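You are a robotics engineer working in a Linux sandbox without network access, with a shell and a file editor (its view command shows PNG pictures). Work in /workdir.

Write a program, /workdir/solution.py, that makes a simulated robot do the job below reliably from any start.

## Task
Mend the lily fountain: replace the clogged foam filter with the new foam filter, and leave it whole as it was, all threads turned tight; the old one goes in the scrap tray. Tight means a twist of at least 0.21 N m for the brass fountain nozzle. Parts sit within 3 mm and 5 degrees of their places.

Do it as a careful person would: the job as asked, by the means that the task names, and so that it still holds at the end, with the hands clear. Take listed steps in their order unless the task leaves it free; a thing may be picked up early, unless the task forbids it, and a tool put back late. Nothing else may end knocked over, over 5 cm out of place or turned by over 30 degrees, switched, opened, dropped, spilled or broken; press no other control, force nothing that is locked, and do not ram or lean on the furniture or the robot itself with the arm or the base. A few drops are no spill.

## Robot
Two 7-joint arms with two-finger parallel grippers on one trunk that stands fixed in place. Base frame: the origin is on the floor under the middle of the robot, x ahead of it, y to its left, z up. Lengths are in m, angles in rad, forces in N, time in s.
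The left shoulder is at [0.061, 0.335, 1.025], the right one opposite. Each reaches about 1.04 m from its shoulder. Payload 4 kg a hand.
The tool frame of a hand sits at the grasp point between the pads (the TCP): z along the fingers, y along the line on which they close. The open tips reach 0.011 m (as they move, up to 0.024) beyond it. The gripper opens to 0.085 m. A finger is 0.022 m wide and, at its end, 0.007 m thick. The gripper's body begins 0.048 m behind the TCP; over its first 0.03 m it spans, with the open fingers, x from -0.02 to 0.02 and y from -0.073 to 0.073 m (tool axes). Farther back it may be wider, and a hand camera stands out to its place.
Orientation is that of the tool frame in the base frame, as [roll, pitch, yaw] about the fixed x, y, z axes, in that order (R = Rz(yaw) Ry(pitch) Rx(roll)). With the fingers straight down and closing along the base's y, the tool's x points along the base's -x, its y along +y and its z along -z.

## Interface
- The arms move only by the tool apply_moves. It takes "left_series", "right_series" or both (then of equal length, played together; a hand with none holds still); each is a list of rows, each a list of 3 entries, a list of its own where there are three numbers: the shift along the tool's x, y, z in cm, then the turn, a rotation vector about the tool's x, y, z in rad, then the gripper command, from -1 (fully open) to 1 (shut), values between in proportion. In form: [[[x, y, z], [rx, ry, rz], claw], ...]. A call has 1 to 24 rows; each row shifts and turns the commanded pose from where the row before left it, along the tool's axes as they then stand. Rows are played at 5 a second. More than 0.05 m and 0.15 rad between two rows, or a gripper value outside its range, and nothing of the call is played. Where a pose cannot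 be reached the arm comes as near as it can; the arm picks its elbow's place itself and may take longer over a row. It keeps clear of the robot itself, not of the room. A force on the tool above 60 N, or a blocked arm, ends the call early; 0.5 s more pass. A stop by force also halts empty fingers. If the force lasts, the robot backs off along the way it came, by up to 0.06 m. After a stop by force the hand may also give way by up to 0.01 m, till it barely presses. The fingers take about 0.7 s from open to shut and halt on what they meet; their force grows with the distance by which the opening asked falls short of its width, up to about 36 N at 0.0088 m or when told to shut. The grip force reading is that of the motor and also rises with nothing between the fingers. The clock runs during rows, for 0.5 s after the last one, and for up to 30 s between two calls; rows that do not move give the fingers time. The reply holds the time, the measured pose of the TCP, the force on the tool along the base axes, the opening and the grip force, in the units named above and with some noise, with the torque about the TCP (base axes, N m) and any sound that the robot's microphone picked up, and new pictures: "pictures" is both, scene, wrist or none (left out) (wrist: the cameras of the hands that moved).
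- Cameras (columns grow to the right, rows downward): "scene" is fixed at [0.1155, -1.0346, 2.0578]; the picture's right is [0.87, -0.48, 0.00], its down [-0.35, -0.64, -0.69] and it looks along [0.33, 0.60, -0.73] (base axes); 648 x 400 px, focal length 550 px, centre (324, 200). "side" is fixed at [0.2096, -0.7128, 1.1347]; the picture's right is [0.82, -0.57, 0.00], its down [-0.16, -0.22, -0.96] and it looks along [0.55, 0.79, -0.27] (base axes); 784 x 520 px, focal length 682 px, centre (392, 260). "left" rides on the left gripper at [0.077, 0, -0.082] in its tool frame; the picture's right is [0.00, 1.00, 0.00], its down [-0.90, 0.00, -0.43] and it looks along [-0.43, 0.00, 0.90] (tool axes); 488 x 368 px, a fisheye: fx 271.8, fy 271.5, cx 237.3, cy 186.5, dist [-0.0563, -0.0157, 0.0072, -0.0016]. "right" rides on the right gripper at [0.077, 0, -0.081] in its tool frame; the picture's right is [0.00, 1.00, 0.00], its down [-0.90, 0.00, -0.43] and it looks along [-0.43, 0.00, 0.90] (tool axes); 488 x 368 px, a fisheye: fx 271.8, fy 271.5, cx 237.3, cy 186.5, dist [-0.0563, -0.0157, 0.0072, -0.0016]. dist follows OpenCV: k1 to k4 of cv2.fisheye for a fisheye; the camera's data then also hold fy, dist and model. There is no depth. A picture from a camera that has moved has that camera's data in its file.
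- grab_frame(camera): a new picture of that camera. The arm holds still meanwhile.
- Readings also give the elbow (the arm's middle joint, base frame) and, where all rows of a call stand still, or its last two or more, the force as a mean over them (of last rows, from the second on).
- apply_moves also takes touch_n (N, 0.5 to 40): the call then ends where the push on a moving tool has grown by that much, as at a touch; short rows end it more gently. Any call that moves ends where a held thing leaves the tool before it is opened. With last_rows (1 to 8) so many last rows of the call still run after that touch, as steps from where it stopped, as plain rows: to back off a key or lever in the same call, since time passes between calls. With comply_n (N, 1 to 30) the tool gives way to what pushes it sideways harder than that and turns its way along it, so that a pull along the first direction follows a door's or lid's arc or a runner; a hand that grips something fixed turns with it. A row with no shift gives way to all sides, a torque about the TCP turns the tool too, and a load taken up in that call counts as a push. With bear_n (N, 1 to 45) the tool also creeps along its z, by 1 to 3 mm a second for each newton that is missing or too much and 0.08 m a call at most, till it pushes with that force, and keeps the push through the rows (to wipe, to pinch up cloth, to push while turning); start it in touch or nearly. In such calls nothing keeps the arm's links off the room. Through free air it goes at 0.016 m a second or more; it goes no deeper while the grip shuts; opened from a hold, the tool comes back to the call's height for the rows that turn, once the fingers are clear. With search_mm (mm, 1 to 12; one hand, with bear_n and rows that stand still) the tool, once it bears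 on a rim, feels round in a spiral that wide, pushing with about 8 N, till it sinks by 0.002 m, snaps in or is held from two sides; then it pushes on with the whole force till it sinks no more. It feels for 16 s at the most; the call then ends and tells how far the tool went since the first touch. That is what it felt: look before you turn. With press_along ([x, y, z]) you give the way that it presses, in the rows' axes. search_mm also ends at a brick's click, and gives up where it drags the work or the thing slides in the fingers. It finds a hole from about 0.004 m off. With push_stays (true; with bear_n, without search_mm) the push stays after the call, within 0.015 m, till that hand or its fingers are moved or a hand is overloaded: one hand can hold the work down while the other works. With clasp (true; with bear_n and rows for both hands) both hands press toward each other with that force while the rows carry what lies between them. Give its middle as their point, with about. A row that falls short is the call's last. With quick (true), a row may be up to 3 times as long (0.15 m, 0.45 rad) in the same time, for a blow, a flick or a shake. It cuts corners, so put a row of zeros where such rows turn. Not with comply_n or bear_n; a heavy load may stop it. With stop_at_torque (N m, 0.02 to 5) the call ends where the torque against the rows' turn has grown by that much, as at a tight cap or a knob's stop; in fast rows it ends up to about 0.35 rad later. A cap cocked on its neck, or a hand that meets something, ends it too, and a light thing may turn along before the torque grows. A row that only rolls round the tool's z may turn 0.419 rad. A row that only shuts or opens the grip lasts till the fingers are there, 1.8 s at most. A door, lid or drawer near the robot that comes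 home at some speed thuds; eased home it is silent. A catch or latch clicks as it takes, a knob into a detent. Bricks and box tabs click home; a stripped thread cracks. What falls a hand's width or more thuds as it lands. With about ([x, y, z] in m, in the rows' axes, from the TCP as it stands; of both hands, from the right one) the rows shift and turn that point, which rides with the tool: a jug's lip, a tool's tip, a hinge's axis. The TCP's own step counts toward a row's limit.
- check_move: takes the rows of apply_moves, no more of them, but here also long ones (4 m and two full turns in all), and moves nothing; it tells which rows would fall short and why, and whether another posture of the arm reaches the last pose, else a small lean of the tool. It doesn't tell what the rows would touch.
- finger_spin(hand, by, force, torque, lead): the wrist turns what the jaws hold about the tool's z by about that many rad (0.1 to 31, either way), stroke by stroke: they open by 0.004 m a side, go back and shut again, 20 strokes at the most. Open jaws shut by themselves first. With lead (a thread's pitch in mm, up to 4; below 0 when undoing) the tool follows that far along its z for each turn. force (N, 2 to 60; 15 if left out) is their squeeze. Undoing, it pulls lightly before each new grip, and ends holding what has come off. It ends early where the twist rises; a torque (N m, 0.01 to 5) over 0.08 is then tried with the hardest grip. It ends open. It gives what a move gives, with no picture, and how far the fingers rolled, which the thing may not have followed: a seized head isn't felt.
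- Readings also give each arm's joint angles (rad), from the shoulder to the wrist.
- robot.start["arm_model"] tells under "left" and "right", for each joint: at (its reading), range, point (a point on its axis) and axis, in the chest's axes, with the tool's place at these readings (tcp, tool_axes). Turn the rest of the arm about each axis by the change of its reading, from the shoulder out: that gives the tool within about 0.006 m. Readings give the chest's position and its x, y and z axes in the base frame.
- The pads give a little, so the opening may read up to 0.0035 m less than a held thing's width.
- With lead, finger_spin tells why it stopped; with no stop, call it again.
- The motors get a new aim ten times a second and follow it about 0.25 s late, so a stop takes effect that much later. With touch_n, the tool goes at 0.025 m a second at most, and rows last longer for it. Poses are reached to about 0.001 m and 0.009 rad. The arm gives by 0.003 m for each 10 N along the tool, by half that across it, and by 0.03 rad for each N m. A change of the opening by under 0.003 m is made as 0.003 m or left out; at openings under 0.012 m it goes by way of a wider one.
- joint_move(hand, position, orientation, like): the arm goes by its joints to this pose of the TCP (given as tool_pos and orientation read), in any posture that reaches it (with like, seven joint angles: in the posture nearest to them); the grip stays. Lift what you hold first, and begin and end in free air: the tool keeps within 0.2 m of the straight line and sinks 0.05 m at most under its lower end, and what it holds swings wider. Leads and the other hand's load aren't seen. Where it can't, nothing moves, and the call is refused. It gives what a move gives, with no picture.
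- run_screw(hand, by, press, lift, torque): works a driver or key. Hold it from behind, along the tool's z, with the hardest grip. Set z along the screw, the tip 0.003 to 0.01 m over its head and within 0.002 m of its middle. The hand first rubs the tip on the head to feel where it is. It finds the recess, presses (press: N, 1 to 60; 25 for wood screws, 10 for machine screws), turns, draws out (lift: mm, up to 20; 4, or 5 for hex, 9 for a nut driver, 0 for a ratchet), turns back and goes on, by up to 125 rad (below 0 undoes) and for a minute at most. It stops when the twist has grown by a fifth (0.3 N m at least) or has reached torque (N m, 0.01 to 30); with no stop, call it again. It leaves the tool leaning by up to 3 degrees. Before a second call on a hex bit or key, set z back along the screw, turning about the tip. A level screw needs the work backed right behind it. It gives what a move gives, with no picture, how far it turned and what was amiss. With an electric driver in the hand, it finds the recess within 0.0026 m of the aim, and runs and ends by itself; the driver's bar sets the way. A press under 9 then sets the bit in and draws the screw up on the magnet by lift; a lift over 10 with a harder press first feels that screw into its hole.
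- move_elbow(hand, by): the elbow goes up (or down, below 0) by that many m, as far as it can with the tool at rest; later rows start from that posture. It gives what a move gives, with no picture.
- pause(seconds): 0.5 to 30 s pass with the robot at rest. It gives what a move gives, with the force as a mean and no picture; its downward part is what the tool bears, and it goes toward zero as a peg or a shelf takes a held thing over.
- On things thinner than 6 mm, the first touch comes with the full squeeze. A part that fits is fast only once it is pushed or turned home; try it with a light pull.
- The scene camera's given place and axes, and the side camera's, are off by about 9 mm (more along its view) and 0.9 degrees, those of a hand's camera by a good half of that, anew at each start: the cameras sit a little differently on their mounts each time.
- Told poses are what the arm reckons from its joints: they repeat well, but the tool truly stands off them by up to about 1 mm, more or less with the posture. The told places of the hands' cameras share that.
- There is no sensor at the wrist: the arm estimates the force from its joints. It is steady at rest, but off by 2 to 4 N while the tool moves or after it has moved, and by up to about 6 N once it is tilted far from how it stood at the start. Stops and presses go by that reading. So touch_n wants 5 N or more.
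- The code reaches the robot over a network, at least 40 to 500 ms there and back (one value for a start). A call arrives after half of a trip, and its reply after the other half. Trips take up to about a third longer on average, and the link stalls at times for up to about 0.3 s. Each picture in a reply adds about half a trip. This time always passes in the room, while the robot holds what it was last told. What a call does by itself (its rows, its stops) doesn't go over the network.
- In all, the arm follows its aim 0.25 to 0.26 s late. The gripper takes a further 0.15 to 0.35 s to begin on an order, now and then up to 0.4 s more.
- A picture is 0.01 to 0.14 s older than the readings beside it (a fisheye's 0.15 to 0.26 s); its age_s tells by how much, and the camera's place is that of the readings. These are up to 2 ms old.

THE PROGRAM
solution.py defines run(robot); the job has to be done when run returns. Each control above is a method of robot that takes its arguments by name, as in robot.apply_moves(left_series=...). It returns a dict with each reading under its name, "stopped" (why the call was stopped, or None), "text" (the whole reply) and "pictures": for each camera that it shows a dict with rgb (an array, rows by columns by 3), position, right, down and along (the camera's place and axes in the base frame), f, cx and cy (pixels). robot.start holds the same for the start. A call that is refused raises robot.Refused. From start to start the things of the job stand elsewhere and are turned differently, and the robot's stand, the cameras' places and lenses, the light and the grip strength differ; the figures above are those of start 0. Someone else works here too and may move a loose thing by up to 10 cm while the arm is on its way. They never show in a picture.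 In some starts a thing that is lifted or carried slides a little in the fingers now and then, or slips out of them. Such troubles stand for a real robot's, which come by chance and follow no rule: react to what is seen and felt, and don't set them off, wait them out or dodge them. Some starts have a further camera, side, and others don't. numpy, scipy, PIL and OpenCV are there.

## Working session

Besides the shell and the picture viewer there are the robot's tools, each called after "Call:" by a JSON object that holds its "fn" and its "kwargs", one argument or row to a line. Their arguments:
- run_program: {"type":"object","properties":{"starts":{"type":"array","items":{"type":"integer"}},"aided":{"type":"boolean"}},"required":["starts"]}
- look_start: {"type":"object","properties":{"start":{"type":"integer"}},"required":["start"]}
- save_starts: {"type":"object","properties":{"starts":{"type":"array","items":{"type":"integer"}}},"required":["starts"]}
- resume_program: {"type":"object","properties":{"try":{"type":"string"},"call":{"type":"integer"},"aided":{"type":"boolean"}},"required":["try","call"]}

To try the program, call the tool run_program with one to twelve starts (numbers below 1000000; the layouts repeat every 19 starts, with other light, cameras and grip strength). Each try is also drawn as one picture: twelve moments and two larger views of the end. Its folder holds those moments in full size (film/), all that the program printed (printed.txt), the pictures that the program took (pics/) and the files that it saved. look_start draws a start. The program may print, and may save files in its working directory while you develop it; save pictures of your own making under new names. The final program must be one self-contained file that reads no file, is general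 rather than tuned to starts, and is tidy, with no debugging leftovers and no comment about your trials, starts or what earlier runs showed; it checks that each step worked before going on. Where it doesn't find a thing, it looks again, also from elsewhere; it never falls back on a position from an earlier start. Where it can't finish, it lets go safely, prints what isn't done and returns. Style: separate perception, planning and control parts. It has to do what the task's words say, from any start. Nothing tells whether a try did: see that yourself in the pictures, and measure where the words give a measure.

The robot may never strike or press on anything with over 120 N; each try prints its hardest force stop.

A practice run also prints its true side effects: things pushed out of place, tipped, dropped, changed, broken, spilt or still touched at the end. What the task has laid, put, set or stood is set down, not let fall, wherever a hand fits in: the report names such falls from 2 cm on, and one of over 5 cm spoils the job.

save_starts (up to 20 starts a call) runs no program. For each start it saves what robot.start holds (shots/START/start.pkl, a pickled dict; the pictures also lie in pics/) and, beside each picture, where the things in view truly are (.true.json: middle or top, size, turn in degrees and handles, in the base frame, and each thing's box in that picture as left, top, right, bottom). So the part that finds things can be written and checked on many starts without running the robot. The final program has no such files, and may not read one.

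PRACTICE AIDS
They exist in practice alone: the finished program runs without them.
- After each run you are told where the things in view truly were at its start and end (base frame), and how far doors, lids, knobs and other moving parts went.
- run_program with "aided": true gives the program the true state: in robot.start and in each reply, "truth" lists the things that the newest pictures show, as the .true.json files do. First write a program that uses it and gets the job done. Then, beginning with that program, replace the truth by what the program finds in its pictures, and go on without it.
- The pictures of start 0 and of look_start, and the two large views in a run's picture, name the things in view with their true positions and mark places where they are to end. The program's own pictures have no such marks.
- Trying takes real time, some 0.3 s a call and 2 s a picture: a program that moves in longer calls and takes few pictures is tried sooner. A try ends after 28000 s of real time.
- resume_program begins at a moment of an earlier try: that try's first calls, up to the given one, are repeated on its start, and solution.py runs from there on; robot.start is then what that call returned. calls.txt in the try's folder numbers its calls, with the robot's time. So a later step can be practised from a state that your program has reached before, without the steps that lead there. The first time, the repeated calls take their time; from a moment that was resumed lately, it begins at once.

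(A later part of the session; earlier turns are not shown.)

```bash
cd /workdir; cat src/03_planning.py
```

```text
# ----------------------------------------------------------------------------------- planning

HOVER = 0.06 * UP
CLUTTER_HEIGHT = 0.25    # taken for whatever stands on the table and is no part of the job
USUAL_SWING = 0.45       # of the hand from the outward azimuth: it keeps the wrist clear of its limits


class Site:
    """What is known of the table and the things on it."""

    def __init__(self, foot, homes, bare):
        self.foot = foot                # the middle of the basin's underside
        self.homes = homes              # each part's pose on the fountain, from the foot
        self.stack = list(FOUND)        # the parts on the pipe
        self.loose = {}                 # the poses of the parts lying about; None where it isn't known
        self.tray = None
        self.top = np.zeros(CELLS, "u1")
        cv2.fillConvexPoly(self.top, cv2.convexHull(cv2.findNonZero(bare.astype("u1"))), 1)
        self.ground = bare.copy()       # the cells on which the job's things may stand
        self.explain(foot, BASIN.radius)

    @property
    def table(self):
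        return self.foot[2]

    def explain(self, middle, radius):
        """Marks the table under a known thing and its shadow as ground."""
        self.ground |= (np.linalg.norm(flat(middle)[:2] - grid_points(0)[..., :2], axis=2) < radius + 0.035) & (self.top > 0)

    def home(self, part):
        return self.homes[part].moved(self.foot)

    def in_tray(self, part):
        pose = self.loose.get(part)
        if pose is None or self.tray is None:
            return False
        points = self.tray.inverse().apply(pose.apply(part.shape.points))
        return (abs(points[:, :2]) < np.array(TRAY[:2]) / 2).all() and points[:, 2].min() < TRAY_FLOOR + 0.005

    def stands(self, part):
        """Whether a loose part stands upright on the table itself."""
        pose = self.loose[part]
        return pose is not None and pose.lean < 0.1 and abs(pose.p[2] - self.table) < 0.004

    def heights(self, without=None):
        """The height over the table of what stands on each cell."""
        def ring(radius, height):
            return self.foot + [radius * heading(a) + height * UP for a in np.linspace(0, 2 * math.pi, 32)]

        solids = [(ring(0.1, BASIN_FLOOR), 0), (ring(0.085, 0.025), 0.010), (ring(0.096, BASIN.height), 0.012),
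                  (ring(COVER.shape.radius, COVER.seat), 0), (ring(CORE_RADIUS, CORE_TOP), 0), (ring(PIPE_RADIUS, PIPE_TOP), 0)]
        if self.tray is not None:
            rim = self.tray.apply(np.array([(x / 2, y / 2, 1) for x in (-1, 1) for y in (-1, 1)]) * TRAY)
            solids += [(rim - (TRAY[2] - TRAY_FLOOR) * UP, 0), (rim, CELL)]
        for part, pose in [*self.loose.items(), *((part, self.home(part)) for part in self.stack)]:
            if pose is not None and part is not without:
                solids += [(pose.apply(piece), 0) for piece in part.shape.pieces]
        heights = np.zeros(CELLS, "f4")
        for points, wall in sorted(solids, key=lambda solid: solid[0][:, 2].max()):
            hull = cv2.convexHull(np.c_[cell_of(points)[::-1]].astype("i4"))
            height = float(points[:, 2].max() - self.table)
            if wall:
                cv2.polylines(heights, [hull], True, height, round(wall / CELL))
            else:
                cv2.fillConvexPoly(heights, hull, height)
        clutter = cv2.morphologyEx(self.top * ~self.ground, cv2.MORPH_OPEN, disc(0.02))
        return np.maximum(heights, np.float32(CLUTTER_HEIGHT) * clutter)

    def relief(self, margin, without=None):
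        """The heights in the base frame, with everything widened by a margin."""
        return cv2.dilate(self.heights(without), disc(margin)) + self.table


@lru_cache
def hand_points(opening):
    """Points all over the hand's surface, in the tool frame."""
    points = []
    for low, high in [*finger_boxes(opening), *HAND_BODY]:
        lattice = np.array(list(itertools.product(*(np.linspace(a, b, 2 + int(abs(b - a) / 0.009)) for a, b in zip(low, high)))))
        points.append(lattice[((lattice == low) | (lattice == high)).any(1)])
    return np.vstack(points)


def loaded_points(part, held):
    return np.vstack([hand_points(part.width), held.apply(part.shape.points)])


def gap(relief, hand, points):
    """How far the lowest of these points on the hand is over the relief."""
    points = hand.pose.apply(points)
    return (points[:, 2] - relief[cell_of(points)]).min()


def wrist_of(hand):
    return hand.p - WRIST_TO_TCP * hand.pose.R[:, 2] - SHOULDER


def ceiling(hand):
    """The greatest height at which the stretched arm holds the hand like this."""
    wrist = wrist_of(hand)
    return hand.p[2] - wrist[2] + math.sqrt(max(0.733 ** 2 - norm(flat(wrist)) ** 2, 0))


def reachable(hand):
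    """Whether the arm holds this pose with room to spare at its joints."""
    wrist = wrist_of(hand)
    distance, swing = norm(wrist), hand.azimuth - outward(hand.p)
    if not (0.29 < distance < 0.722 and 0.1 < swing < (4.0 if abs(hand.tilt) > 0.3 else 5.8)):
        return False
    line = wrist / distance
    rise = (UP - line * line[2]) / norm(UP - line * line[2])
    along = (UPPER_ARM ** 2 + distance ** 2 - FOREARM ** 2) / (2 * distance)
    elbow = along * line + math.sqrt(UPPER_ARM ** 2 - along ** 2) * rise
    bend = math.acos(np.clip((wrist - elbow) @ hand.pose.R[:, 2] / FOREARM, -1, 1))
    return bend < 1.7 and norm(flat(elbow)) > 0.06 and flat(elbow) @ wrist > 0


def workable(hand, relief, points):
    """Whether the hand can come straight down to this pose."""
    return reachable(hand) and reachable(hand.moved(HOVER)) and gap(relief, hand, points) > 0.001


def route(site, start, goal, points, clearance):
    """A low way between two poses: up, across over whatever is between them, and down. None if out of reach."""
    wide, narrow = site.relief(clearance), site.relief(0.003)
    count = 1 + int(max(norm(goal.p - start.p) / 0.02, abs(goal.azimuth - start.azimuth) / 0.1, abs(goal.tilt - start.tilt) / 0.1))
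    line = [start.toward(goal, share) for share in np.linspace(0, 1, count + 1)]
    heights = ndimage.maximum_filter1d([hand.p[2] + clearance - gap(wide, hand, points) for hand in line], 3)
    heights = np.minimum(np.maximum.accumulate(heights), np.maximum.accumulate(heights[::-1])[::-1])
    way = [hand.moved((min(max(height, hand.p[2]), ceiling(hand)) - hand.p[2]) * UP) for hand, height in zip(line, heights)]
    if any(gap(narrow, hand, points) < 0 for hand in way[1:-1]):
        return None
    return [*way, goal]


def straightened(way):
    """The way without the poses that lie close to the straight line between their neighbours."""
    first, last = way[0], way[-1]
    if len(way) < 3:
        return way
    line = last.p - first.p
    offsets = [norm(hand.p - first.p - line * np.clip((hand.p - first.p) @ line / (line @ line + 1e-12), 0, 1)) for hand in way]
    if max(offsets) < 0.002 and abs(last.azimuth - first.azimuth) + abs(last.tilt - first.tilt) < 0.25:
        return [first, last]
    k = int(np.argmax(offsets)) if max(offsets) >= 0.002 else len(way) // 2
    return straightened(way[:k + 1])[:-1] + straightened(way[k:])


def swings(point, most=4.0):
    """Azimuths for the hand at a point, the most comfortable first."""
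    return sorted(outward(point) + np.arange(0.2, most, 0.25), key=lambda a: abs(a - outward(point) - USUAL_SWING))


def gripping(part, pose, azimuth, tilt=None, hold=None, depth=None):
    """The hand that holds a part across its axis; by default in the grip with which it goes onto the pipe."""
    hand = Hand(pose.on_axis(hold or part.hold), azimuth, part.tilt if tilt is None else tilt)
    return hand.moved(-(depth or part.depth) * hand.pose.R[:, 2])


def upright_tilt(held):
    """The hand's tilt at which the held part is upright."""
    return math.atan2(-held.R[0, 2], -held.R[2, 2])


def placing(part, held, spot, azimuth, tilt):
    """The hand that rests the held part on a spot."""
    hand = Hand(np.zeros(3), azimuth, tilt)
    pose = hand.pose @ held
    return hand.moved(spot - flat(pose.on_axis(part.shape.height / 2)) - pose.apply(part.shape.points)[:, 2].min() * UP)


def working_grip(site, part):
    """The hand that takes a standing part in the grip for the pipe, or None."""
    if not site.stands(part):
        return None
    relief, pose = site.relief(0.005, part), site.loose[part]
    hands = (gripping(part, pose, azimuth) for azimuth in swings(pose.p))
    return next((hand for hand in hands if workable(hand, relief, hand_points(part.opening))), None)


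def any_grips(site, part, pose):
    """All ways to take a part as it lies, the most upright hands first."""
    relief, axis = site.relief(0.003, part), pose.R[:, 2]
    own = pose.apply(part.shape.points[np.hypot(*part.shape.points[:, :2].T) > part.opening / 2])
    if pose.lean < 0.2:
        azimuths = swings(pose.p, 5.8)
    else:
        azimuths = [bearing(axis) + k * math.pi for k in range(-1, 4)]
    holds = ((part.hold, part.depth), (part.hold + 0.005, 0.017), (part.hold, 0.017))
    for tilt in sorted(np.arange(-0.91, 0.8, 0.13), key=abs):
        for azimuth, (hold, depth) in itertools.product(azimuths, holds):
            hand = gripping(part, pose, azimuth, tilt, hold, depth)
            if workable(hand, relief, hand_points(part.opening)) and workable(hand, relief, hand_points(part.width)):
                inside = hand.pose.inverse().apply(own)[:, None]
                boxes = np.sort(np.vstack([finger_boxes(part.opening), HAND_BODY]), axis=1)
                if not ((inside > boxes[:, 0]) & (inside < boxes[:, 1])).all(2).any():
                    yield hand


def can_rest(part, held, tilt):
    """Whether the hand is clear of the table when it rests the held part on it at this tilt."""
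    hand = placing(part, held, np.zeros(3), 0.0, tilt)
    return abs(tilt) < 0.95 and hand.pose.apply(hand_points(part.width))[:, 2].min() > 0.001


def lying_tilt(held):
    return upright_tilt(held) - math.copysign(math.pi / 2, upright_tilt(held))


def righting_grip(site, part, pose):
    """A grip from which a part can be stood upright, or None."""
    for hand in any_grips(site, part, pose):
        held = hand.pose.inverse() @ pose
        if can_rest(part, held, upright_tilt(held)):
            return hand
    return None


def rescue_grip(site, part):
    """A grip from which a part can be stood upright, else one from which it can be laid down better, or None."""
    pose = site.loose[part]
    hands = () if part.shape.lobed else any_grips(site, part, pose)
    layable = (hand for hand in hands for held in [hand.pose.inverse() @ pose] if can_rest(part, held, lying_tilt(held)))
    return righting_grip(site, part, pose) or next(layable, None)


def free_spots(site, part):
    """Spots on the table with room for a part, out of the way of the hand's later work."""
    free = (site.ground & (site.heights(part) == 0)).astype("u1")
    later = [(OLD, gripping(OLD, site.home(OLD), outward(site.foot) + USUAL_SWING))]
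    later += [(other, working_grip(site, other)) for other in site.loose if other is NEW]
    for other, hand in later:
        if hand is not None:
            points = hand.pose.apply(hand_points(other.opening))
            free[cell_of(points[points[:, 2] < site.table + part.shape.height + 0.015])] = 0
    room = cv2.distanceTransform(free, cv2.DIST_L2, 5) * CELL
    return grid_points(site.table)[::8, ::8][room[::8, ::8] > max(part.shape.radius + 0.025, 0.05)]


def resting_place(site, part, held, start):
    """The hand that sets the held part down near by, where it can be taken again. None if there is no room.

    The part is stood upright if the grip allows it, and else laid so that a next grip does.
    """
    upright = can_rest(part, held, upright_tilt(held))
    tilt = upright_tilt(held) if upright else lying_tilt(held)
    relief, load = site.relief(0.012, part), loaded_points(part, held)
    steep = abs(tilt) < 0.3

    def effort(choice):
        spot, azimuth = choice
        awkward = 0.01 * abs(azimuth - start.azimuth) if steep else 0.1 * abs(azimuth - outward(spot) - USUAL_SWING)
        return norm(flat(spot - start.p)) + norm(spot - site.foot) + awkward

    for spot, azimuth in sorted(((spot, a) for spot in free_spots(site, part) for a in swings(spot, 5.8)), key=effort):
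        hand = placing(part, held, spot, azimuth, tilt)
        if not workable(hand, relief, hand_points(part.opening)):
            continue
        pose = hand.pose @ held
        if upright:
            again = any(workable(gripping(part, pose, a), relief, hand_points(part.opening)) for a in swings(spot, 1.0))
        else:
            again = abs(wrap(bearing(-pose.R[:, 2]) - outward(spot) - USUAL_SWING)) < 0.3 and righting_grip(site, part, pose)
        if again and route(site, start, hand.moved(0.015 * UP), load, 0.015):
            return hand
    return None


def viewpoint(site, target, distance, swing, points, tilts=(0.1, 0.3, 0.5, 0.75)):
    """A hand whose camera has the target in view above the fingers, from as steeply as can be, or None."""
    relief = site.relief(0.02)
    for tilt, stretch in itertools.product(tilts, (1.0, 1.3)):
        hand = Hand(target, outward(target) + swing, tilt)
        hand = hand.moved(-hand.pose.R @ (np.array([0.077, 0, -0.082]) + stretch * distance * np.array([-0.2, 0, 0.98])))
        if reachable(hand) and gap(relief, hand, points) > 0.02:
            return hand
    return None
```

```bash
cd /workdir; cat src/04_control.py
```

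```text
# ------------------------------------------------------------------------------------ control

READY = Hand(np.array([0.46, 0.12, 1.09]), 0.0, 0.1)
READY_JOINTS = [0.1, 0.4, -0.5, 1.35, 0.2, 1.4, 2.5]
RIGHT_HAND_ASIDE = np.array([0.30, -0.45, 1.12])
OVERVIEWS = [Hand(p, outward(p) + swing, 0.15) for p, swing in
             ((np.array([0.50, 0.36, 1.08]), 0.2), (np.array([0.49, 0.12, 1.09]), 0.45), (np.array([0.45, -0.12, 1.08]), 0.7))]
WOUND = 2.7    # how far the last joint is turned either way in a stroke on the thread


def rows_between(start, goal, claw, step):
    """Rows for apply_moves that lead straight from one pose to another."""
    turn = rotvec(start.R.T @ goal.R)
    count = max(1, math.ceil(max(norm(goal.p - start.p) / step, norm(turn) / 0.13)))
    return [[((start.R @ rot(turn * k / count)).T @ (goal.p - start.p) * 100 / count).tolist(), (turn / count).tolist(), claw]
            for k in range(count)]


def tool_pose(reading, side):
    return Pose(np.array(reading[side + "_tool_pos"]), Rotation.from_euler("xyz", reading[side + "_orientation"]).as_matrix())


class Arm:
    """The left arm. Moves return whether they were stopped, and raise Lost if the held part slips out."""

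    def __init__(self, robot):
        self.robot, self.reading, self.claw = robot, robot.start, -1.0

    @property
    def pose(self):
        return tool_pose(self.reading, "left")

    @property
    def opening(self):
        return self.reading["left_gripper_width"]

    @property
    def joints(self):
        return self.reading["left_joint angles"]

    @property
    def hand(self):
        pose, joints = self.pose, self.joints
        wound = outward(pose.p) + 2.6 - joints[6] - joints[4] * math.cos(joints[5])
        azimuth = wound + wrap(bearing(pose.R[:, 1]) - math.pi / 2 - wound)
        return Hand(pose.p, azimuth, math.atan2(pose.R[:, 2] @ heading(azimuth), -pose.R[2, 2]))

    def note(self, reply):
        self.reading = reply
        if "left the tool" in (reply["stopped"] or ""):
            raise Lost
        return bool(reply["stopped"])

    def play(self, rows, **options):
        return any(self.note(self.robot.apply_moves(left_series=rows[k:k + 24], **options)) for k in range(0, len(rows), 24))

    def wait(self, seconds):
        self.note(self.robot.pause(seconds=seconds))

    def follow(self, hands, step=0.035, **options):
        poses = [self.pose] + [hand.pose for hand in hands]
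        return self.play([row for a, b in zip(poses, poses[1:]) for row in rows_between(a, b, self.claw, step)], **options)

    def shift(self, vector, step=0.02, **options):
        return self.play(rows_between(self.pose, self.pose.moved(vector), self.claw, step), **options)

    def is_at(self, hand, distance=0.006, angle=0.05):
        return norm(self.pose.p - hand.p) < distance and norm(rotvec(self.pose.R.T @ hand.pose.R)) < angle

    def settle(self, hand):
        """Goes to a pose close by and works off what the arm falls short of it."""
        for _ in range(5):
            if self.is_at(hand, 0.0006, 0.008):
                break
            near = self.is_at(hand, 0.002)
            self.follow([self.hand.toward(hand, 0.8) if near else hand], step=0.015)
        if not self.is_at(hand, 0.003):
            raise Failure("the hand doesn't get to its place")

    def lower(self, height, force, step=0.004):
        """Goes straight down to this height of the TCP, or to a touch before it."""
        return self.shift((height - self.pose.p[2]) * UP, step, touch_n=force)

    def feel_for_hole(self):
        self.play([[[0, 0, 0], [0, 0, 0], self.claw]] * 4, bear_n=6, search_mm=4, press_along=(self.pose.R.T @ -UP).tolist())

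    def grip(self, opening):
        claw = float(np.clip(1 - 2 * opening / FULL_OPENING, -1, 1))
        if claw != self.claw:
            self.claw = claw
            self.play([[[0, 0, 0], [0, 0, 0], claw]])

    def roll(self, angle, lead=0.0, step=0.41, **options):
        """Turns about the tool's z and follows a thread of this lead."""
        count = max(1, math.ceil(abs(angle) / step))
        return self.play([[[0, 0, 100 * lead * angle / count / (2 * math.pi)], [0, 0, angle / count], self.claw]] * count, **options)

    def wind(self, reading, **options):
        return self.roll(reading - self.joints[6], **options)

    def unwind(self):
        """Brings the arm back to its usual posture, high over the table."""
        self.shift(max(min(READY.p[2], ceiling(self.hand)) - self.pose.p[2], 0.0) * UP)
        orientation = Rotation.from_matrix(READY.pose.R).as_euler("xyz")
        self.note(self.robot.joint_move(hand="left", position=READY.p.tolist(), orientation=orientation.tolist(), like=READY_JOINTS))

    def move_other_aside(self):
        pose = tool_pose(self.reading, "right")
        self.note(self.robot.apply_moves(right_series=rows_between(pose, Pose(RIGHT_HAND_ASIDE, pose.R), -1.0, 0.045)))


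class Worker:
    """Looks at things, carries them and sets them down, and keeps the site up to date."""

    def __init__(self, robot):
        self.robot, self.arm = robot, Arm(robot)
        self.mount, self.white, self.site = np.zeros(6), None, None
        self.part = self.held = None    # the part in the fingers and its pose in the tool frame

    # Moving about

    def body(self):
        return loaded_points(self.part, self.held) if self.part else hand_points(round(self.arm.opening, 3))

    def travel(self, goal):
        """Goes to a pose over whatever is in the way; by way of the usual posture if the joints run out."""
        for _ in range(2):
            way = route(self.site, self.arm.hand, goal, self.body(), 0.015 if self.part else 0.025)
            if way:
                self.arm.follow(straightened(way))
                if self.arm.is_at(goal):
                    return
            self.arm.unwind()
        raise Failure("the arm doesn't reach its goal")

    # Looking

    def look(self):
        self.arm.wait(0.5)
        picture = self.robot.grab_frame(camera="left")["pictures"]["left"]
        if self.white is None:
            self.white = table_white(picture["rgb"])
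        return View(picture, self.arm.pose, self.arm.opening, self.white, self.mount)

    def look_past_load(self, view=None):
        view = view or self.look()
        if self.part:
            view.hide((view.tool @ self.held).apply(self.part.shape.points))
        return view

    def look_at(self, target, distance, swings_wanted, **options):
        views = []
        for swing in swings_wanted:
            hand = viewpoint(self.site, target, distance, swing, self.body(), **options)
            if hand is not None:
                self.travel(hand)
                views.append(self.look_past_load())
        return views

    def overview(self, shift=np.zeros(3)):
        views = []
        for hand in OVERVIEWS:
            if self.site:
                self.travel(hand.moved(shift))
            else:
                self.arm.follow([hand.moved(shift)], step=0.045)
            views.append(self.look_past_load())
        return views

    def calibrate(self, views, foot, poses):
        for _ in range(2):
            self.mount, foot, poses, support = calibrate(views, self.mount, foot, poses)
            for view in views:
                view.remount(self.mount)
        return foot, poses, support

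    def find_fountain_again(self):
        foot = find_basin(self.overview(), self.site.foot, 0.12)
        if foot is None:
            raise Failure("the fountain isn't to be seen")
        self.site.foot = foot

    def fountain_stayed(self, view):
        """Checks the fountain's place in a close view and follows it if it has moved."""
        pose, support = fit([view], BASIN, Pose(self.site.foot), (0.005, 0.005, 0))
        if support < 0.2:
            self.find_fountain_again()
            return False
        if norm(pose.p - self.site.foot) > 0.003:
            self.site.foot = pose.p
            return False
        return True

    def locate_tray(self):
        """Finds the tray from close by, where it was last seen or else anywhere on the table."""
        site = self.site
        points = grid_points(site.table)[::2, ::2]
        for reach in (0.03, 0.13, 0.03):
            if site.tray is None or reach > 0.1:
                views = self.overview()
                places = tray_places(bare_table(views, site.foot), site.foot) if site.tray is None else \
                    points[np.linalg.norm(points - site.tray.p, axis=2) < reach]
                site.tray = find_tray(views, places) or site.tray
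            if site.tray is not None:
                places = grid_points(site.table)[np.linalg.norm(grid_points(site.table) - site.tray.p, axis=2) < 0.03]
                tray = find_tray(self.look_at(site.tray.p, 0.27, (USUAL_SWING,)), places)
                if tray is not None and norm(tray.p - site.tray.p) < 0.015:
                    site.tray = tray
                    return
        raise Failure("the scrap tray isn't to be seen")

    def inspect(self, part, guess):
        """Looks at a loose part from several sides. Returns its pose, or None if it isn't there."""
        site = self.site
        views = self.look_at(guess.on_axis(part.shape.height / 2), 0.17 + 2 * part.shape.radius, (0.3, 1.5, 2.7))
        pose, support = find_part(views, part, site.table, site.ground, [guess])
        return pose if support > 0.45 else None

    def search(self, part):
        """Finds a part whose place isn't known. Returns whether it did."""
        site = self.site
        middle = site.foot + 0.05 * UP
        for looks in (self.overview, lambda: self.look_at(middle, 0.27, (0.2, 1.2, 2.2, 3.4, 4.6, 5.6)),
                      lambda: self.overview(np.array([0.06, 0.05, -0.08]))):
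            guess, support = find_part(looks(), part, site.table, site.ground)
            pose = self.inspect(part, guess) if support > 0.2 else None
            if pose is not None:
                self.record(part, pose)
                return True
        return False

    def record(self, part, pose):
        site = self.site
        if norm(flat(pose.p - site.foot)) < 0.008 and pose.lean < 0.35:
            site.loose.pop(part, None)
            site.stack.append(part)
        elif pose.lean < 0.15 and abs(pose.p[2] - site.table) < 0.005:
            site.loose[part] = Pose(flat(pose.p) + site.table * UP, rot(bearing(pose.R[:, 0]) * UP))
        else:
            site.loose[part] = pose

    def still_there(self, part, view):
        """Fits a loose part anew in a view. Returns whether it was found."""
        pose, stands = self.site.loose[part], self.site.stands(part)
        shift, lean = ((0.01, 0.01, 0), 0) if stands else ((0.004, 0.004, 0.0005), (0.03, 0.03, 0.1))
        pose, support = fit([view], part.shape, pose, shift, lean)
        self.site.loose[part] = pose if support > (0.45 if stands else 0.3) else None
        return self.site.loose[part] is not None

    def check_load(self):
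        """Sees how the held part lies in the fingers now. Returns the view."""
        view, part = self.look(), self.part
        if self.arm.opening < part.width - (0.012 if part.soft else 0.005):
            raise Lost
        axes = rot(self.arm.hand.azimuth * UP)
        pose, support = fit([view], part.shape, view.tool @ self.held, (0.003, 0.0005, 0.003), (0, 0.05, 0), axes, (20, 10, 5, 3))
        if support < 0.25:
            raise Lost
        self.held = view.tool.inverse() @ pose
        return view

    # Taking and setting down

    def close_on(self, part, pose):
        """Shuts the fingers on a part and takes it off the site's books."""
        self.arm.grip(part.squeeze)
        self.part, self.held = part, self.arm.pose.inverse() @ pose
        self.held = self.held.moved([0, -self.held.on_axis(part.hold)[1], 0])
        self.site.loose.pop(part, None)

    def let_go(self, opening):
        part, pose = self.part, self.arm.pose @ self.held
        self.part = self.held = None
        self.arm.grip(opening)
        return part, pose

    def pick_up(self, part, hand):
        """Takes a loose part in the planned grip. Returns False if it has moved too far for that."""
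        site, arm = self.site, self.arm
        planned = site.loose[part]
        arm.grip(part.opening)
        self.travel(hand.moved(HOVER))
        for stage in ("above", "beside"):
            if not self.still_there(part, self.look()) or norm(site.loose[part].p - planned.p) > 0.008:
                arm.shift((hand.p + HOVER - arm.pose.p)[2] * UP)
                return False
            aim = hand.moved(flat(site.loose[part].on_axis(part.hold) - planned.on_axis(part.hold)))
            if stage == "above":
                arm.follow([aim.moved(0.04 * UP)])
                arm.lower(aim.p[2], 7)
            elif norm(flat(aim.p - arm.pose.p)) > 0.001:
                arm.shift(flat(aim.p - arm.pose.p), 0.003)
        self.close_on(part, site.loose[part])
        arm.shift(0.015 * UP, 0.008)
        self.check_load()
        return True

    def set_down(self, hand):
        """Rests the held part where this hand would, and lets go."""
        arm, part = self.arm, self.part
        planned = hand.pose @ self.held
        spot = flat(planned.on_axis(part.shape.height / 2)) + planned.apply(part.shape.points)[:, 2].min() * UP
        self.travel(hand.moved(0.015 * UP))
        self.check_load()
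        tilt = upright_tilt(self.held) if planned.lean < 0.3 else hand.tilt
        hand = placing(part, self.held, spot, hand.azimuth, tilt if can_rest(part, self.held, tilt) else hand.tilt)
        arm.follow([hand.moved(0.01 * UP)])
        for force in (5, 8):
            arm.lower(hand.p[2] - (0.0015 if part.soft else 0.004), force, 0.003)
            if arm.pose.p[2] < hand.p[2] + 0.004:
                break
        else:
            arm.shift(HOVER)
            raise Failure(f"something is in the way of the {part.name}")
        part, pose = self.let_go(part.width + 0.007 if part.soft else part.opening)
        self.site.loose[part] = pose
        arm.shift(HOVER)
        pose, support = fit([self.look()], part.shape, pose, (0.004, 0.004, 0.001), (0.05, 0.05, 0.05))
        self.site.loose[part] = None
        if support > 0.45:
            self.record(part, pose)

    def park(self):
        hand = resting_place(self.site, self.part, self.held, self.arm.hand)
        if hand is None:
            raise Failure(f"there is no room for the {self.part.name}")
        self.set_down(hand)

    def rescue(self, part):
        """Takes a part as it lies and sets it down better. Returns False if the hand can't get at it."""
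        hand = rescue_grip(self.site, part)
        if hand is not None and self.pick_up(part, hand):
            self.park()
        return hand is not None
```

```bash
cd /workdir; cat src/05_job.py; cat dev/wrap.py; cat mk.sh lg.sh dev/ed.py
```

```text
class Mender(Worker):
    """The job itself: one step at a time, chosen from how things stand."""

    def __init__(self, robot):
        super().__init__(robot)
        self.tight = False

    @property
    def azimuth(self):
        return outward(self.site.foot) + USUAL_SWING

    def survey(self):
        """Finds the fountain, the free table, the tray and the new filter, and calibrates the camera."""
        for shift in ((0, 0, 0), (0.06, 0.05, -0.03), (0, -0.05, 0.05)):
            views = self.overview(np.array(shift))
            foot = find_fountain(views)
            if foot is None:
                continue
            poses = {part: fit_lobes(views, part.shape, Pose(foot + part.seat * UP), 0.005)[0] for part in FOUND[2:]}
            foot, poses, _ = self.calibrate(views, foot, poses)
            close = []
            for back, height, swing, tilt in ((0.09, 0.27, 0.3, 0.3), (0.07, 0.25, 1.7, 0.15), (0.02, 0.25, 0.45, 0.6)):
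                self.arm.follow([Hand(foot - back * heading(outward(foot)) + height * UP, outward(foot) + swing, tilt)])
                close.append(self.look())
            foot, poses, support = self.calibrate(views + close, foot, poses)
            if support > 0.5:
                break
        else:
            raise Failure("the fountain isn't to be seen")
        homes = {part: Pose(part.seat * UP, poses[part].R if part in poses else np.eye(3)) for part in (NEW, *FOUND)}
        bare = bare_table(views, foot)
        self.site = site = Site(foot, homes, bare)
        self.whole_views = views + close
        site.tray = find_tray(views, tray_places(bare, foot))
        if site.tray is not None:
            site.explain(site.tray.p, math.hypot(*TRAY[:2]) / 2)
        pose, support = find_part(views, NEW, site.table, site.top > 0)
        site.loose[NEW] = None
        if support > 0.4:
            site.explain(pose.p, NEW.shape.radius)
            self.record(NEW, pose)

    # The nozzle's thread

    def reach_over_pipe(self, part):
        """Brings the open hand over the top part and makes sure that the fountain is where it was."""
        self.arm.grip(part.opening)
        lowest = SMALL if part is NOZZLE else part
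        for _ in range(4):
            self.travel(gripping(lowest, Pose(self.site.foot + lowest.seat * UP), self.azimuth).moved(HOVER))
            view = self.look()
            if self.fountain_stayed(view):
                return view
        raise Failure("the fountain doesn't stay in its place")

    def on_nozzle(self, rise=0.0, azimuth=None):
        return gripping(NOZZLE, Pose(self.site.foot + (NOZZLE.seat + rise) * UP), azimuth or self.arm.hand.azimuth)

    def centre_on_nozzle(self):
        """Sets the open fingers round the nozzle; views from all sides tell exactly where its axis is."""
        site, arm = self.site, self.arm
        views = [self.reach_over_pipe(NOZZLE)]
        arm.follow([self.on_nozzle(0.002, self.azimuth)], step=0.012)
        for reading in (-1.8, 0.4, WOUND):
            arm.wind(reading)
            views.append(self.look())
        views, self.whole_views = self.whole_views + views, []
        foot, poses, support = self.calibrate(views, site.foot, {part: site.home(part) for part in FOUND[2:]})
        if support < 0.5:
            raise Failure("the fountain doesn't look as it should")
        site.foot = foot
        arm.settle(self.on_nozzle())

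    def nozzle_rise(self):
        """How far the nozzle between the fingers is above its seat, as seen."""
        seat = Pose(self.site.foot + NOZZLE.seat * UP)
        pose, support = fit([self.look()], NOZZLE.shape, seat, (0, 0, 0.005), spans=(20, 10, 5, 3))
        return pose.p[2] - seat.p[2] if support > 0.3 else None

    def unscrew(self):
        """Turns the nozzle back stroke by stroke till a light pull lifts it, and takes it off the pipe."""
        site, arm = self.site, self.arm
        self.centre_on_nozzle()
        for stroke in range(10):
            self.close_on(NOZZLE, Pose(site.foot + (NOZZLE.seat + arm.pose.p[2] - self.on_nozzle().p[2]) * UP))
            if stroke == 0:
                self.note_home(NOZZLE)
            arm.wind(-WOUND, lead=THREAD_PITCH)
            rise = arm.pose.p[2] - self.on_nozzle().p[2]
            if not arm.shift(0.006 * UP, 0.002, touch_n=7):
                break
            arm.shift((self.on_nozzle(rise).p[2] - arm.pose.p[2]) * UP)
            self.let_go(NOZZLE.width + 0.01)
            arm.wind(WOUND)
            arm.settle(self.on_nozzle(min(0.001 * (stroke + 1), 0.004)))
        else:
            self.leave_nozzle()
            raise Failure("the nozzle doesn't come off")
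        site.stack.pop()
        self.tight = False
        arm.shift((site.table + PIPE_TOP + 0.005 - (arm.pose @ self.held).p[2]) * UP, 0.005)

    def screw_tight(self):
        """Turns the nozzle down its thread till the twist rises, and proves that it is home and tight."""
        arm = self.arm
        for stroke in range(12):
            arm.grip(NOZZLE.width + 0.01)
            arm.wind(-WOUND)
            rise = self.nozzle_rise()
            if rise is None:
                break
            arm.settle(self.on_nozzle(min(max(rise, 0.0), 0.005)))
            arm.grip(0.0)
            if arm.wind(WOUND, lead=THREAD_PITCH, stop_at_torque=0.25) and self.holds_twist():
                rise = self.nozzle_rise()
                self.tight = rise is not None and rise < 0.0015
                break
        self.leave_nozzle()
        if not self.tight:
            raise Failure("the nozzle doesn't screw home")

    def holds_twist(self):
        """Turns on slowly with the hardest grip, and has the wrist try the twist. Ends with open fingers."""
        arm = self.arm
        arm.grip(NOZZLE.width + 0.01)
        arm.wind(0.0)
        arm.settle(self.on_nozzle())
        arm.grip(0.0)
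        arm.roll(0.4, step=0.05)
        arm.note(self.robot.finger_spin(hand="left", by=1.5, force=20, torque=0.27, lead=THREAD_PITCH * 1000))
        reached = "rose to the torque" in (arm.reading["stopped"] or "")
        arm.claw = 1.0
        arm.grip(NOZZLE.opening)
        return reached

    def leave_nozzle(self):
        arm = self.arm
        arm.grip(NOZZLE.opening)
        arm.roll(arm.hand.azimuth - self.azimuth)
        arm.follow([gripping(SMALL, Pose(self.site.foot + SMALL.seat * UP), self.azimuth).moved(HOVER)], step=0.012)

    # The parts that slide on the pipe

    def note_home(self, part):
        """Remembers where a part just gripped is seen to sit, as the aim for putting it back."""
        site = self.site
        pose = self.check_load().tool @ self.held
        if norm(pose.p - site.foot - part.seat * UP) < 0.003 and pose.lean < 0.06:
            site.homes[part] = pose.moved(-site.foot)

    def seat_error(self, part, view):
        """How far the top part is seen above its seat, or None if it isn't seen there."""
        seat = Pose(self.site.foot + part.seat * UP, rot(bearing(self.site.homes[part].R[:, 0]) * UP))
        pose, support = fit([view], part.shape, seat, (0, 0.001, 0.01), 0, rot(self.azimuth * UP), (24, 12, 6, 3))
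        return pose.p[2] - seat.p[2] if support > 0.25 else None

    def slide_off(self, part):
        site, arm = self.site, self.arm
        rise = self.seat_error(part, self.reach_over_pipe(part))
        if rise is None:
            site.stack.pop()
            site.loose[part] = None
            return
        pose = Pose(site.foot + (part.seat + rise * (rise > 0.003)) * UP, rot(bearing(site.homes[part].R[:, 0]) * UP))
        hand = gripping(part, pose, self.azimuth)
        arm.follow([hand.moved(0.04 * UP)])
        arm.lower(hand.p[2], 8, 0.005)
        arm.settle(hand)
        self.close_on(part, pose)
        site.stack.pop()
        if not part.soft:
            self.note_home(part)
        arm.shift((site.table + PIPE_TOP + 0.01 - pose.p[2]) * UP)
        self.check_load()

    def over_pipe(self):
        """The hand that holds its part just over the pipe's tip, turned as the part was before."""
        home = self.site.home(self.part)
        aim = home.moved((PIPE_TOP + 0.005 - self.part.seat) * UP)
        tilt = upright_tilt(self.held)
        if abs(tilt - self.part.tilt) < 0.05:
            tilt = self.part.tilt
        hand = Hand(np.zeros(3), self.azimuth, tilt)
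        if self.part.shape.lobed:
            turn = wrap(bearing(home.R[:, 0]) - bearing((hand.pose @ self.held).R[:, 0]), math.pi / 4)
            hand = replace(hand, azimuth=hand.azimuth + turn)
        return hand.moved(aim.p - (hand.pose @ self.held).p)

    def slide_on(self):
        """Threads the held part onto the pipe and lowers it as far as it goes."""
        site, arm, part = self.site, self.arm, self.part
        for _ in range(5):
            self.travel(self.over_pipe())
            if self.fountain_stayed(self.look_past_load(self.check_load())):
                break
        else:
            raise Failure("the fountain doesn't stay in its place")
        hand = self.over_pipe()
        arm.settle(hand)
        seated = hand.p[2] - (PIPE_TOP + 0.005 - part.seat)
        if part.soft:
            self.push_filter_home(seated)
        else:
            slack = 0.0065 if part is NOZZLE else 0.003
            for force in (6, 8, 8, 8):
                arm.lower(seated - 0.003, force, 0.005)
                if arm.pose.p[2] < seated + slack:
                    break
                arm.feel_for_hole()
            if arm.pose.p[2] > seated + slack:
                arm.shift((hand.p[2] - arm.pose.p[2]) * UP)
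                raise Failure(f"the {part.name} doesn't go onto the pipe")
        self.let_go(part.opening)
        site.stack.append(part)

    def push_filter_home(self, height):
        """The core widens the squeezed foam, which can feel like a slip; the picture afterwards tells."""
        for force in (6, 10, 14):
            try:
                self.arm.lower(height - 0.002, force, 0.005)
            except Lost:
                if self.arm.pose.p[2] > height + CORE_TOP:
                    raise
            if self.arm.pose.p[2] < height + 0.001:
                break

    def put_on(self):
        part = self.part
        self.slide_on()
        if part is NOZZLE:
            self.screw_tight()
            return
        self.arm.shift(HOVER)
        rise = self.seat_error(part, self.reach_over_pipe(part))
        if rise is None or abs(rise) > 0.0025:
            raise Failure(f"the {part.name} doesn't sit right")

    # The old filter

    def scrap(self):
        site = self.site
        self.locate_tray()
        self.check_load()
        tilt, relief = upright_tilt(self.held), site.relief(0.0)
        hands = (placing(OLD, self.held, site.tray.p + TRAY_FLOOR * UP, a, tilt) for a in swings(site.tray.p))
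        hand = next((hand for hand in hands if reachable(hand) and gap(relief, hand, hand_points(OLD.squeeze)) > 0), None)
        if hand is None:
            raise Failure("the hand doesn't get into the scrap tray")
        self.set_down(hand)
        self.locate_tray()

    # Choosing what to do next

    def take_off_top(self):
        self.unseated = False
        part = self.site.stack[-1]
        self.unscrew() if part is NOZZLE else self.slide_off(part)

    def wanted(self):
        """The part that has to be moved next, once those that have to come off are off. None when all is done."""
        stack = self.site.stack
        if not self.site.in_tray(OLD):
            return OLD
        return MENDED[len(stack)] if len(stack) < len(MENDED) else None

    def step(self):
        """Does the next thing that is due. Returns False when nothing is."""
        site = self.site
        astray = [part for part in site.loose if not site.stands(part) and not site.in_tray(part)]
        in_order = tuple(site.stack) == MENDED[:len(site.stack)] and not self.unseated
        if self.part is OLD:
            self.scrap()
        elif self.part:
            self.put_on() if in_order and not astray and self.part is self.wanted() else self.park()
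        elif astray:
            part = astray[0]
            if not (self.search(part) if site.loose[part] is None else self.rescue(part)):
                if not site.stack:
                    raise Failure(f"the {part.name} can't be " + ("found" if site.loose[part] is None else "reached"))
                self.take_off_top()    # it may lie under a dish
        elif not in_order:
            self.take_off_top()
        elif self.wanted():
            part = self.wanted()
            hand = working_grip(site, part)
            if hand is not None:
                self.pick_up(part, hand)
            elif not self.rescue(part):
                raise Failure(f"the {part.name} can't be reached")
        else:
            return False
        return True

    def mend(self):
        self.arm.move_other_aside()
        self.survey()
        self.unseated, failures = False, 0
        for _ in range(90):
            try:
                if not self.step():
                    return
            except Lost:
                part = self.part or self.site.stack.pop()
                print(f"The {part.name} has slipped out of the fingers.")
                self.part = self.held = None
                self.site.loose[part] = None
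                self.arm.grip(part.opening)
            except Failure as failure:
                print(f"Trying again: {failure}.")
                failures += 1
                self.unseated = bool(self.site.stack) and not self.part
                if failures > 5:
                    raise
        raise Failure("the job takes too many steps")

    def withdraw(self):
        """Sets down whatever is still held and takes the hand out of the way."""
        if self.part:
            self.park()
        if self.site:
            self.travel(READY)


def run(robot):
    mender = Mender(robot)
    try:
        mender.mend()
        print("The fountain is mended and the clogged filter is in the scrap tray.")
    except (Failure, robot.Refused) as failure:
        print(f"Not done: {failure}.")
    try:
        mender.withdraw()
    except (Failure, Lost, robot.Refused) as failure:
        print(f"The hand couldn't withdraw: {failure}.")


# ======================= DEV ONLY =======================
import pickle as _pk, sys as _sys, traceback as _tb, time as _time
np.set_printoptions(precision=1,suppress=True,linewidth=200)
_L=None; _T={}; _N=[0,0]; _M=[None]
_KEY={SMALL:'small lily',LARGE:'large lily',COVER:'pump cover',OLD:'clogged',NEW:'new foam',NOZZLE:'nozzle'}
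def log(*a): print(*a,file=_L,flush=True)
def _tr(part):
    t=next((t for k,t in _T.items() if _KEY[part] in k),None); return t
def _err(part,pose):
    t=_tr(part)
    if t is None or pose is None: return ''
    return f"err {(pose.on_axis(part.shape.height/2)-t['centre'])*1000} lean {math.degrees(pose.lean):.0f}/{t['tilt']}"
class _Robot:
    def __init__(s,r): s.r=r; s.start=r.start; s.Refused=r.Refused
    def __getattr__(s,name):
        def call(**kw):
            _N[1]+=1; rep=getattr(s.r,name)(**kw); fr=[f.name for f in _tb.extract_stack()[-7:-1] if f.name not in('play','<genexpr>','call','w','note')]
            for t in rep.get('truth') or []: _T[t['name']]=t
            if name=='grab_frame':
                _N[0]+=1; m=_M[0]
                _pk.dump(dict(pic=rep['pictures']['left'],rep={k:v for k,v in m.arm.reading.items() if k not in('pictures','text','truth')},truth=rep.get('truth'),mount=m.mount,white=m.white),open(f'snap_{_N[0]:03d}_{fr[-2]}_left.pkl','wb')); log(f'   snap {_N[0]} {fr[-2]}')
            elif name!='pause':
                o={k:(len(v) if 'series' in k else v) for k,v in kw.items() if k not in('press_along','hand','like','position','orientation')}; h=[l for l in rep['text'].split('\n') if 'heard' in l]
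                log(f"#{_N[1]} {rep['time_s']:.0f}s {'>'.join(fr[-2:])}",*o.values(),rep['left_tool_pos'],'F',rep['left_contact_force'],'w',rep['left_gripper_width'],rep['left_grip_force'],'q',np.array(rep['left_joint angles']),(rep['stopped'] or '')[:150].replace('(left hand)',''),*h)
            return rep
        return call
def _hook(cls,name,after):
    f=getattr(cls,name)
    def w(self,*a,**k):
        try: r=f(self,*a,**k)
        except Exception as e: log(f'  !{name} {e!r}'); raise
        s=after(self,r,*a)
        if s is not None: log(f'  ={name}',s)
        return r
    setattr(cls,name,w)
def _fe(m): 
    t=_T.get('fountain basin'); return '' if t is None else (m-np.array(t['centre'])+0.0855*UP)*1000
_hook(Worker,'calibrate',lambda s,r,*a:f'mount {s.mount*1000} foot {r[0]*1000} {_fe(r[0])} sup {r[2]:.2f}')
_hook(Worker,'check_load',lambda s,r:f'{s.part.name} held {s.held.p*1000} tilt {upright_tilt(s.held):.2f} {_err(s.part,r.tool@s.held)}')
_hook(Worker,'still_there',lambda s,r,p,v:f'{p.name} {r} {_err(p,s.site.loose[p])}')
_hook(Worker,'record',lambda s,r,p,q:f'{p.name} {q.p*1000} {_err(p,q)}')
_hook(Worker,'inspect',lambda s,r,p,q:f'{p.name} {r is not None} guess {_err(p,q)} final {_err(p,r)}')
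_hook(Worker,'fountain_stayed',lambda s,r,v:f'{r} {_fe(s.site.foot)}')
_hook(Worker,'locate_tray',lambda s,r:f"{s.site.tray.p*1000} {(s.site.tray.p-_T['scrap']['top'])*1000 if 'scrap' in _T else ''}")
_hook(Mender,'nozzle_rise',lambda s,r:f"{r if r is None else round(r*1000,1)} {(_tr(NOZZLE) or {}).get('centre')} {(_tr(NOZZLE) or {}).get('yaw')}")
_hook(Mender,'seat_error',lambda s,r,p,v:f"{p.name} {r if r is None else round(r*1000,1)} {(_tr(p) or {}).get('centre')}")
_hook(Mender,'holds_twist',lambda s,r:r)
def _state(s,r):
    _pk.dump(dict(site=s.site,mount=s.mount,white=s.white,part=s.part and s.part.name,held=s.held,claw=s.arm.claw) and None,open('/dev/null','wb'))
    return f"STEP call {_N[1]} hold {s.part and s.part.name} stack {[p.name[:5] for p in s.site.stack]} loose { {p.name[:5]:None if q is None else (q.p*1000).round().tolist() for p,q in s.site.loose.items()} }"
_hook(Mender,'step',_state)
for _n in ('fit','find_part'):
    def _mk(f,_n=_n):
        def w(*a,**k):
            r=f(*a,**k); c=_tb.extract_stack()[-2].name
            if c[0]!='<' and c not in('find_part','find_basin','fit_lobes'): log(f'     {_n} in {c}: sup {r[1]:.2f}', '' if _n=='find_part' else f'd {(r[0].p-a[2].p)*1000}')
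            return r
        return w
    globals()[_n]=_mk(globals()[_n])
_init=Mender.__init__
def _i(s,r): _init(s,r); _M[0]=s
Mender.__init__=_i
_run=run
def run(robot):
    global _L
    _L=open('log.txt','w'); t=_time.time()
    for x in robot.start.get('truth') or []: _T[x['name']]=x
    try: _run(_Robot(robot))
    except Exception: _tb.print_exc(file=_L); _L.flush(); print(_tb.format_exc()[-600:])
    log('real',_time.time()-t)
#!/bin/bash
# mk.sh [extra dev files...]: builds solution.py from src (plus dev-only additions)
cd /workdir; cat src/0*.py "$@" > solution.py; python3 -c "import ast;ast.parse(open('solution.py').read())" && wc -l solution.py; python3 -m pyflakes solution.py 2>/dev/null | head
#!/bin/bash
# lg.sh run from to
sed -n "$2,$3p" runs/$1*/log.txt | grep -v 'settle>\|>grip\|fountain_stayed\|  snap' | sed 's/ q \[[^]]*\]//; s/stopped in row//; s/the force on the tool changed.*/TOUCH/; s/; the command.*//; s/ loose {.*//' | cut -c1-${4:-160}
def rep(f,a,b,n=1):
    p='/workdir/src/'+f; s=open(p).read(); assert s.count(a)>=1,(f,a[:60]); assert n!=1 or s.count(a)==1,('multi',a[:60]); open(p,'w').write(s.replace(a,b))
def repdef(f,name,new):
    import re
    p='/workdir/src/'+f; L=open(p).read().split('\n')
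    i=[k for k,l in enumerate(L) if re.match(r'\s*def '+name+r'\(',l)]; assert len(i)==1,(name,i); i=i[0]; ind=len(L[i])-len(L[i].lstrip()); j=i+1
    while j<len(L) and (not L[j].strip() or len(L[j])-len(L[j].lstrip())>ind): j+=1
    while not L[j-1].strip(): j-=1
    L[i:j]=new.strip('\n').split('\n') if new.strip() else []; open(p,'w').write('\n'.join(L))
M,P,T,PL,C,J='01_models.py','02_perception.py','02b_table.py','03_planning.py','04_control.py','05_job.py'
```

```bash
cd /workdir; cat dev/lib.py; wc -l runs/012_start1/log.txt; grep -n 'STEP\|!' runs/012_start1/log.txt | cut -c1-210; cat runs/012_start1/printed.txt
```

```text
import pickle,glob,time,sys
for _f in sorted(glob.glob('/workdir/src/0[0-3]*.py')): exec(compile(open(_f).read(),_f,'exec'))
KEY={SMALL:'small lily',LARGE:'large lily',COVER:'pump cover',OLD:'clogged',NEW:'new foam',NOZZLE:'nozzle','basin':'basin','tray':'scrap'}
BY={'small':SMALL,'large':LARGE,'cover':COVER,'old':OLD,'new':NEW,'nozzle':NOZZLE}
def loadview(f,white=None,mount=np.zeros(6)):
    d=pickle.load(open(f,'rb')); r=d['rep']
    if white is None: white=table_white(d['pic']['rgb'])
    v=View(d['pic'],Pose(np.array(r['left_tool_pos']),Rotation.from_euler('xyz',r['left_orientation']).as_matrix()),r['left_gripper_width'],white,mount)
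    v.truth={k:t for k in KEY for t in d['truth'] or [] if KEY[k] in t['name']}; v.name=f; v.white=white; return v
def tpose(v,k):
    t=v.truth[k]; return Pose(np.array(t['centre'])-(0.171 if k=='basin' else k.shape.height)/2*UP,rot(UP*math.radians(t['yaw'])))
def draw(v,items,s=2):
    im=cv2.resize((255*np.clip(v.image/1.3,0,1)**0.75).astype('u1'),None,fx=s,fy=s,interpolation=cv2.INTER_CUBIC)
    for shape,pose in items:
        pts,uv,n=outline(v,shape,v.pose.inverse()@pose); off,ok=find_edges(v,shape.colour,uv,n,3)
        for e,o in zip(uv,ok&(abs(off)<1.5)):
            cv2.circle(im,tuple(np.round((e+0.5)*s-0.5).astype(int).tolist()),1,(255,255,0) if o else (255,0,0),-1)
    cv2.putText(im,v.name.split('/')[-2][4:]+' '+v.name.split('snap_')[-1][:-4],(3,12),0,0.45,(255,255,0),1)
    return im
def show(ims,cols,out='/tmp/a.png'):
    ims=list(ims)
    while len(ims)%cols: ims.append(ims[0]*0)
    cv2.imwrite(out,np.vstack([np.hstack(ims[i:i+cols]) for i in range(0,len(ims),cols)])[...,::-1])
RUNS=sorted(glob.glob('/workdir/runs/008*')+glob.glob('/workdir/runs/009*'))
np.set_printoptions(precision=1,suppress=True,linewidth=200)
def lv(run,n):
    f=glob.glob(f'/workdir/runs/{run}/snap_{n:03d}*')[0]; d=pickle.load(open(f,'rb')); return loadview(f,d['white'],d['mount'])
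def tfull(v,p):
    t=v.truth[p]; return Pose(np.array(t['centre'])-p.shape.height/2*UP,rot(UP*math.radians(t['yaw'])))
584 runs/012_start1/log.txt
71:  =step STEP call 72 hold nozzle stack ['clogg', 'pump ', 'large', 'small'] loose {'new f': [675.0, 371.0, 740.0]}
83:  =step STEP call 81 hold None stack ['clogg', 'pump ', 'large', 'small'] loose {'new f': [675.0, 371.0, 740.0], 'nozzl': [740.0, 280.0, 740.0]}
104:  =step STEP call 96 hold small dish stack ['clogg', 'pump ', 'large'] loose {'new f': [675.0, 371.0, 740.0], 'nozzl': [740.0, 280.0, 740.0]}
116:  =step STEP call 105 hold None stack ['clogg', 'pump ', 'large'] loose {'new f': [675.0, 371.0, 740.0], 'nozzl': [740.0, 280.0, 740.0], 'small': [760.0, 20.0, 740.0]}
134:  =step STEP call 117 hold large dish stack ['clogg', 'pump '] loose {'new f': [675.0, 371.0, 740.0], 'nozzl': [740.0, 280.0, 740.0], 'small': [760.0, 20.0, 740.0]}
146:  =step STEP call 126 hold None stack ['clogg', 'pump '] loose {'new f': [675.0, 371.0, 740.0], 'nozzl': [740.0, 280.0, 740.0], 'small': [760.0, 20.0, 740.0], 'large': [760.0, -140.0, 740.0]}
166:  =step STEP call 140 hold pump cover stack ['clogg'] loose {'new f': [675.0, 371.0, 740.0], 'nozzl': [740.0, 280.0, 740.0], 'small': [760.0, 20.0, 740.0], 'large': [760.0, -140.0, 740.0]}
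178:  =step STEP call 149 hold None stack ['clogg'] loose {'new f': [675.0, 371.0, 740.0], 'nozzl': [740.0, 280.0, 740.0], 'small': [760.0, 20.0, 740.0], 'large': [760.0, -140.0, 740.0], 'pump ': [760.0, 400.0,
198:  =step STEP call 164 hold clogged filter stack [] loose {'new f': [675.0, 371.0, 740.0], 'nozzl': [740.0, 280.0, 740.0], 'small': [760.0, 20.0, 740.0], 'large': [760.0, -140.0, 740.0], 'pump ': [760.0, 400
219:  =step STEP call 181 hold None stack [] loose {'new f': [675.0, 371.0, 740.0], 'nozzl': [740.0, 280.0, 740.0], 'small': [760.0, 20.0, 740.0], 'large': [760.0, -140.0, 740.0], 'pump ': [760.0, 400.0, 740.0]
235:  =step STEP call 193 hold new filter stack [] loose {'nozzl': [740.0, 280.0, 740.0], 'small': [760.0, 20.0, 740.0], 'large': [760.0, -140.0, 740.0], 'pump ': [760.0, 400.0, 740.0], 'clogg': [612.0, -85.0, 
255:  !step Failure("the new filter doesn't sit right")
262:  =step STEP call 209 hold None stack [] loose {'nozzl': [740.0, 280.0, 740.0], 'small': [760.0, 20.0, 740.0], 'large': [760.0, -140.0, 740.0], 'pump ': [760.0, 400.0, 740.0], 'clogg': [612.0, -85.0, 740.0]
277:  =step STEP call 224 hold None stack [] loose {'nozzl': [740.0, 280.0, 740.0], 'small': [760.0, 20.0, 740.0], 'large': [760.0, -140.0, 740.0], 'pump ': [760.0, 400.0, 740.0], 'clogg': [612.0, -85.0, 740.0]
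304:  =step STEP call 245 hold None stack [] loose {'nozzl': [740.0, 280.0, 740.0], 'small': [760.0, 20.0, 740.0], 'large': [760.0, -140.0, 740.0], 'pump ': [760.0, 400.0, 740.0], 'clogg': [612.0, -85.0, 740.0]
320:  =step STEP call 257 hold new filter stack [] loose {'nozzl': [740.0, 280.0, 740.0], 'small': [760.0, 20.0, 740.0], 'large': [760.0, -140.0, 740.0], 'pump ': [760.0, 400.0, 740.0], 'clogg': [612.0, -85.0, 
331:  !step Lost()
349:  =step STEP call 283 hold None stack [] loose {'nozzl': [740.0, 280.0, 740.0], 'small': [760.0, 20.0, 740.0], 'large': [760.0, -140.0, 740.0], 'pump ': [760.0, 400.0, 740.0], 'clogg': [612.0, -85.0, 740.0]
367:  !check_load Lost()
368:  !step Lost()
386:  =step STEP call 316 hold None stack ['new f'] loose {'nozzl': [740.0, 280.0, 740.0], 'small': [760.0, 20.0, 740.0], 'large': [760.0, -140.0, 740.0], 'pump ': [760.0, 400.0, 740.0], 'clogg': [612.0, -85.0,
402:  =step STEP call 328 hold pump cover stack ['new f'] loose {'nozzl': [740.0, 280.0, 740.0], 'small': [760.0, 20.0, 740.0], 'large': [760.0, -140.0, 740.0], 'clogg': [612.0, -85.0, 740.0]}
425:  =step STEP call 344 hold None stack ['new f', 'pump '] loose {'nozzl': [740.0, 280.0, 740.0], 'small': [760.0, 20.0, 740.0], 'large': [760.0, -140.0, 740.0], 'clogg': [612.0, -85.0, 740.0]}
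441:  =step STEP call 356 hold large dish stack ['new f', 'pump '] loose {'nozzl': [740.0, 280.0, 740.0], 'small': [760.0, 20.0, 740.0], 'clogg': [612.0, -85.0, 740.0]}
458:  =step STEP call 366 hold None stack ['new f', 'pump ', 'large'] loose {'nozzl': [740.0, 280.0, 740.0], 'small': [760.0, 20.0, 740.0], 'clogg': [612.0, -85.0, 740.0]}
473:  =step STEP call 377 hold small dish stack ['new f', 'pump ', 'large'] loose {'nozzl': [740.0, 280.0, 740.0], 'clogg': [612.0, -85.0, 740.0]}
490:  =step STEP call 387 hold None stack ['new f', 'pump ', 'large', 'small'] loose {'nozzl': [740.0, 280.0, 740.0], 'clogg': [612.0, -85.0, 740.0]}
506:  =step STEP call 399 hold nozzle stack ['new f', 'pump ', 'large', 'small'] loose {'clogg': [612.0, -85.0, 740.0]}
581:  =step STEP call 462 hold None stack ['new f', 'pump ', 'large', 'small', 'nozzl'] loose {'clogg': [612.0, -85.0, 740.0]}
582:  =step STEP call 462 hold None stack ['new f', 'pump ', 'large', 'small', 'nozzl'] loose {'clogg': [612.0, -85.0, 740.0]}
Trying again: the new filter doesn't sit right.
The new filter has slipped out of the fingers.
The new filter has slipped out of the fingers.
The fountain is mended and the clogged filter is in the scrap tray.
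```

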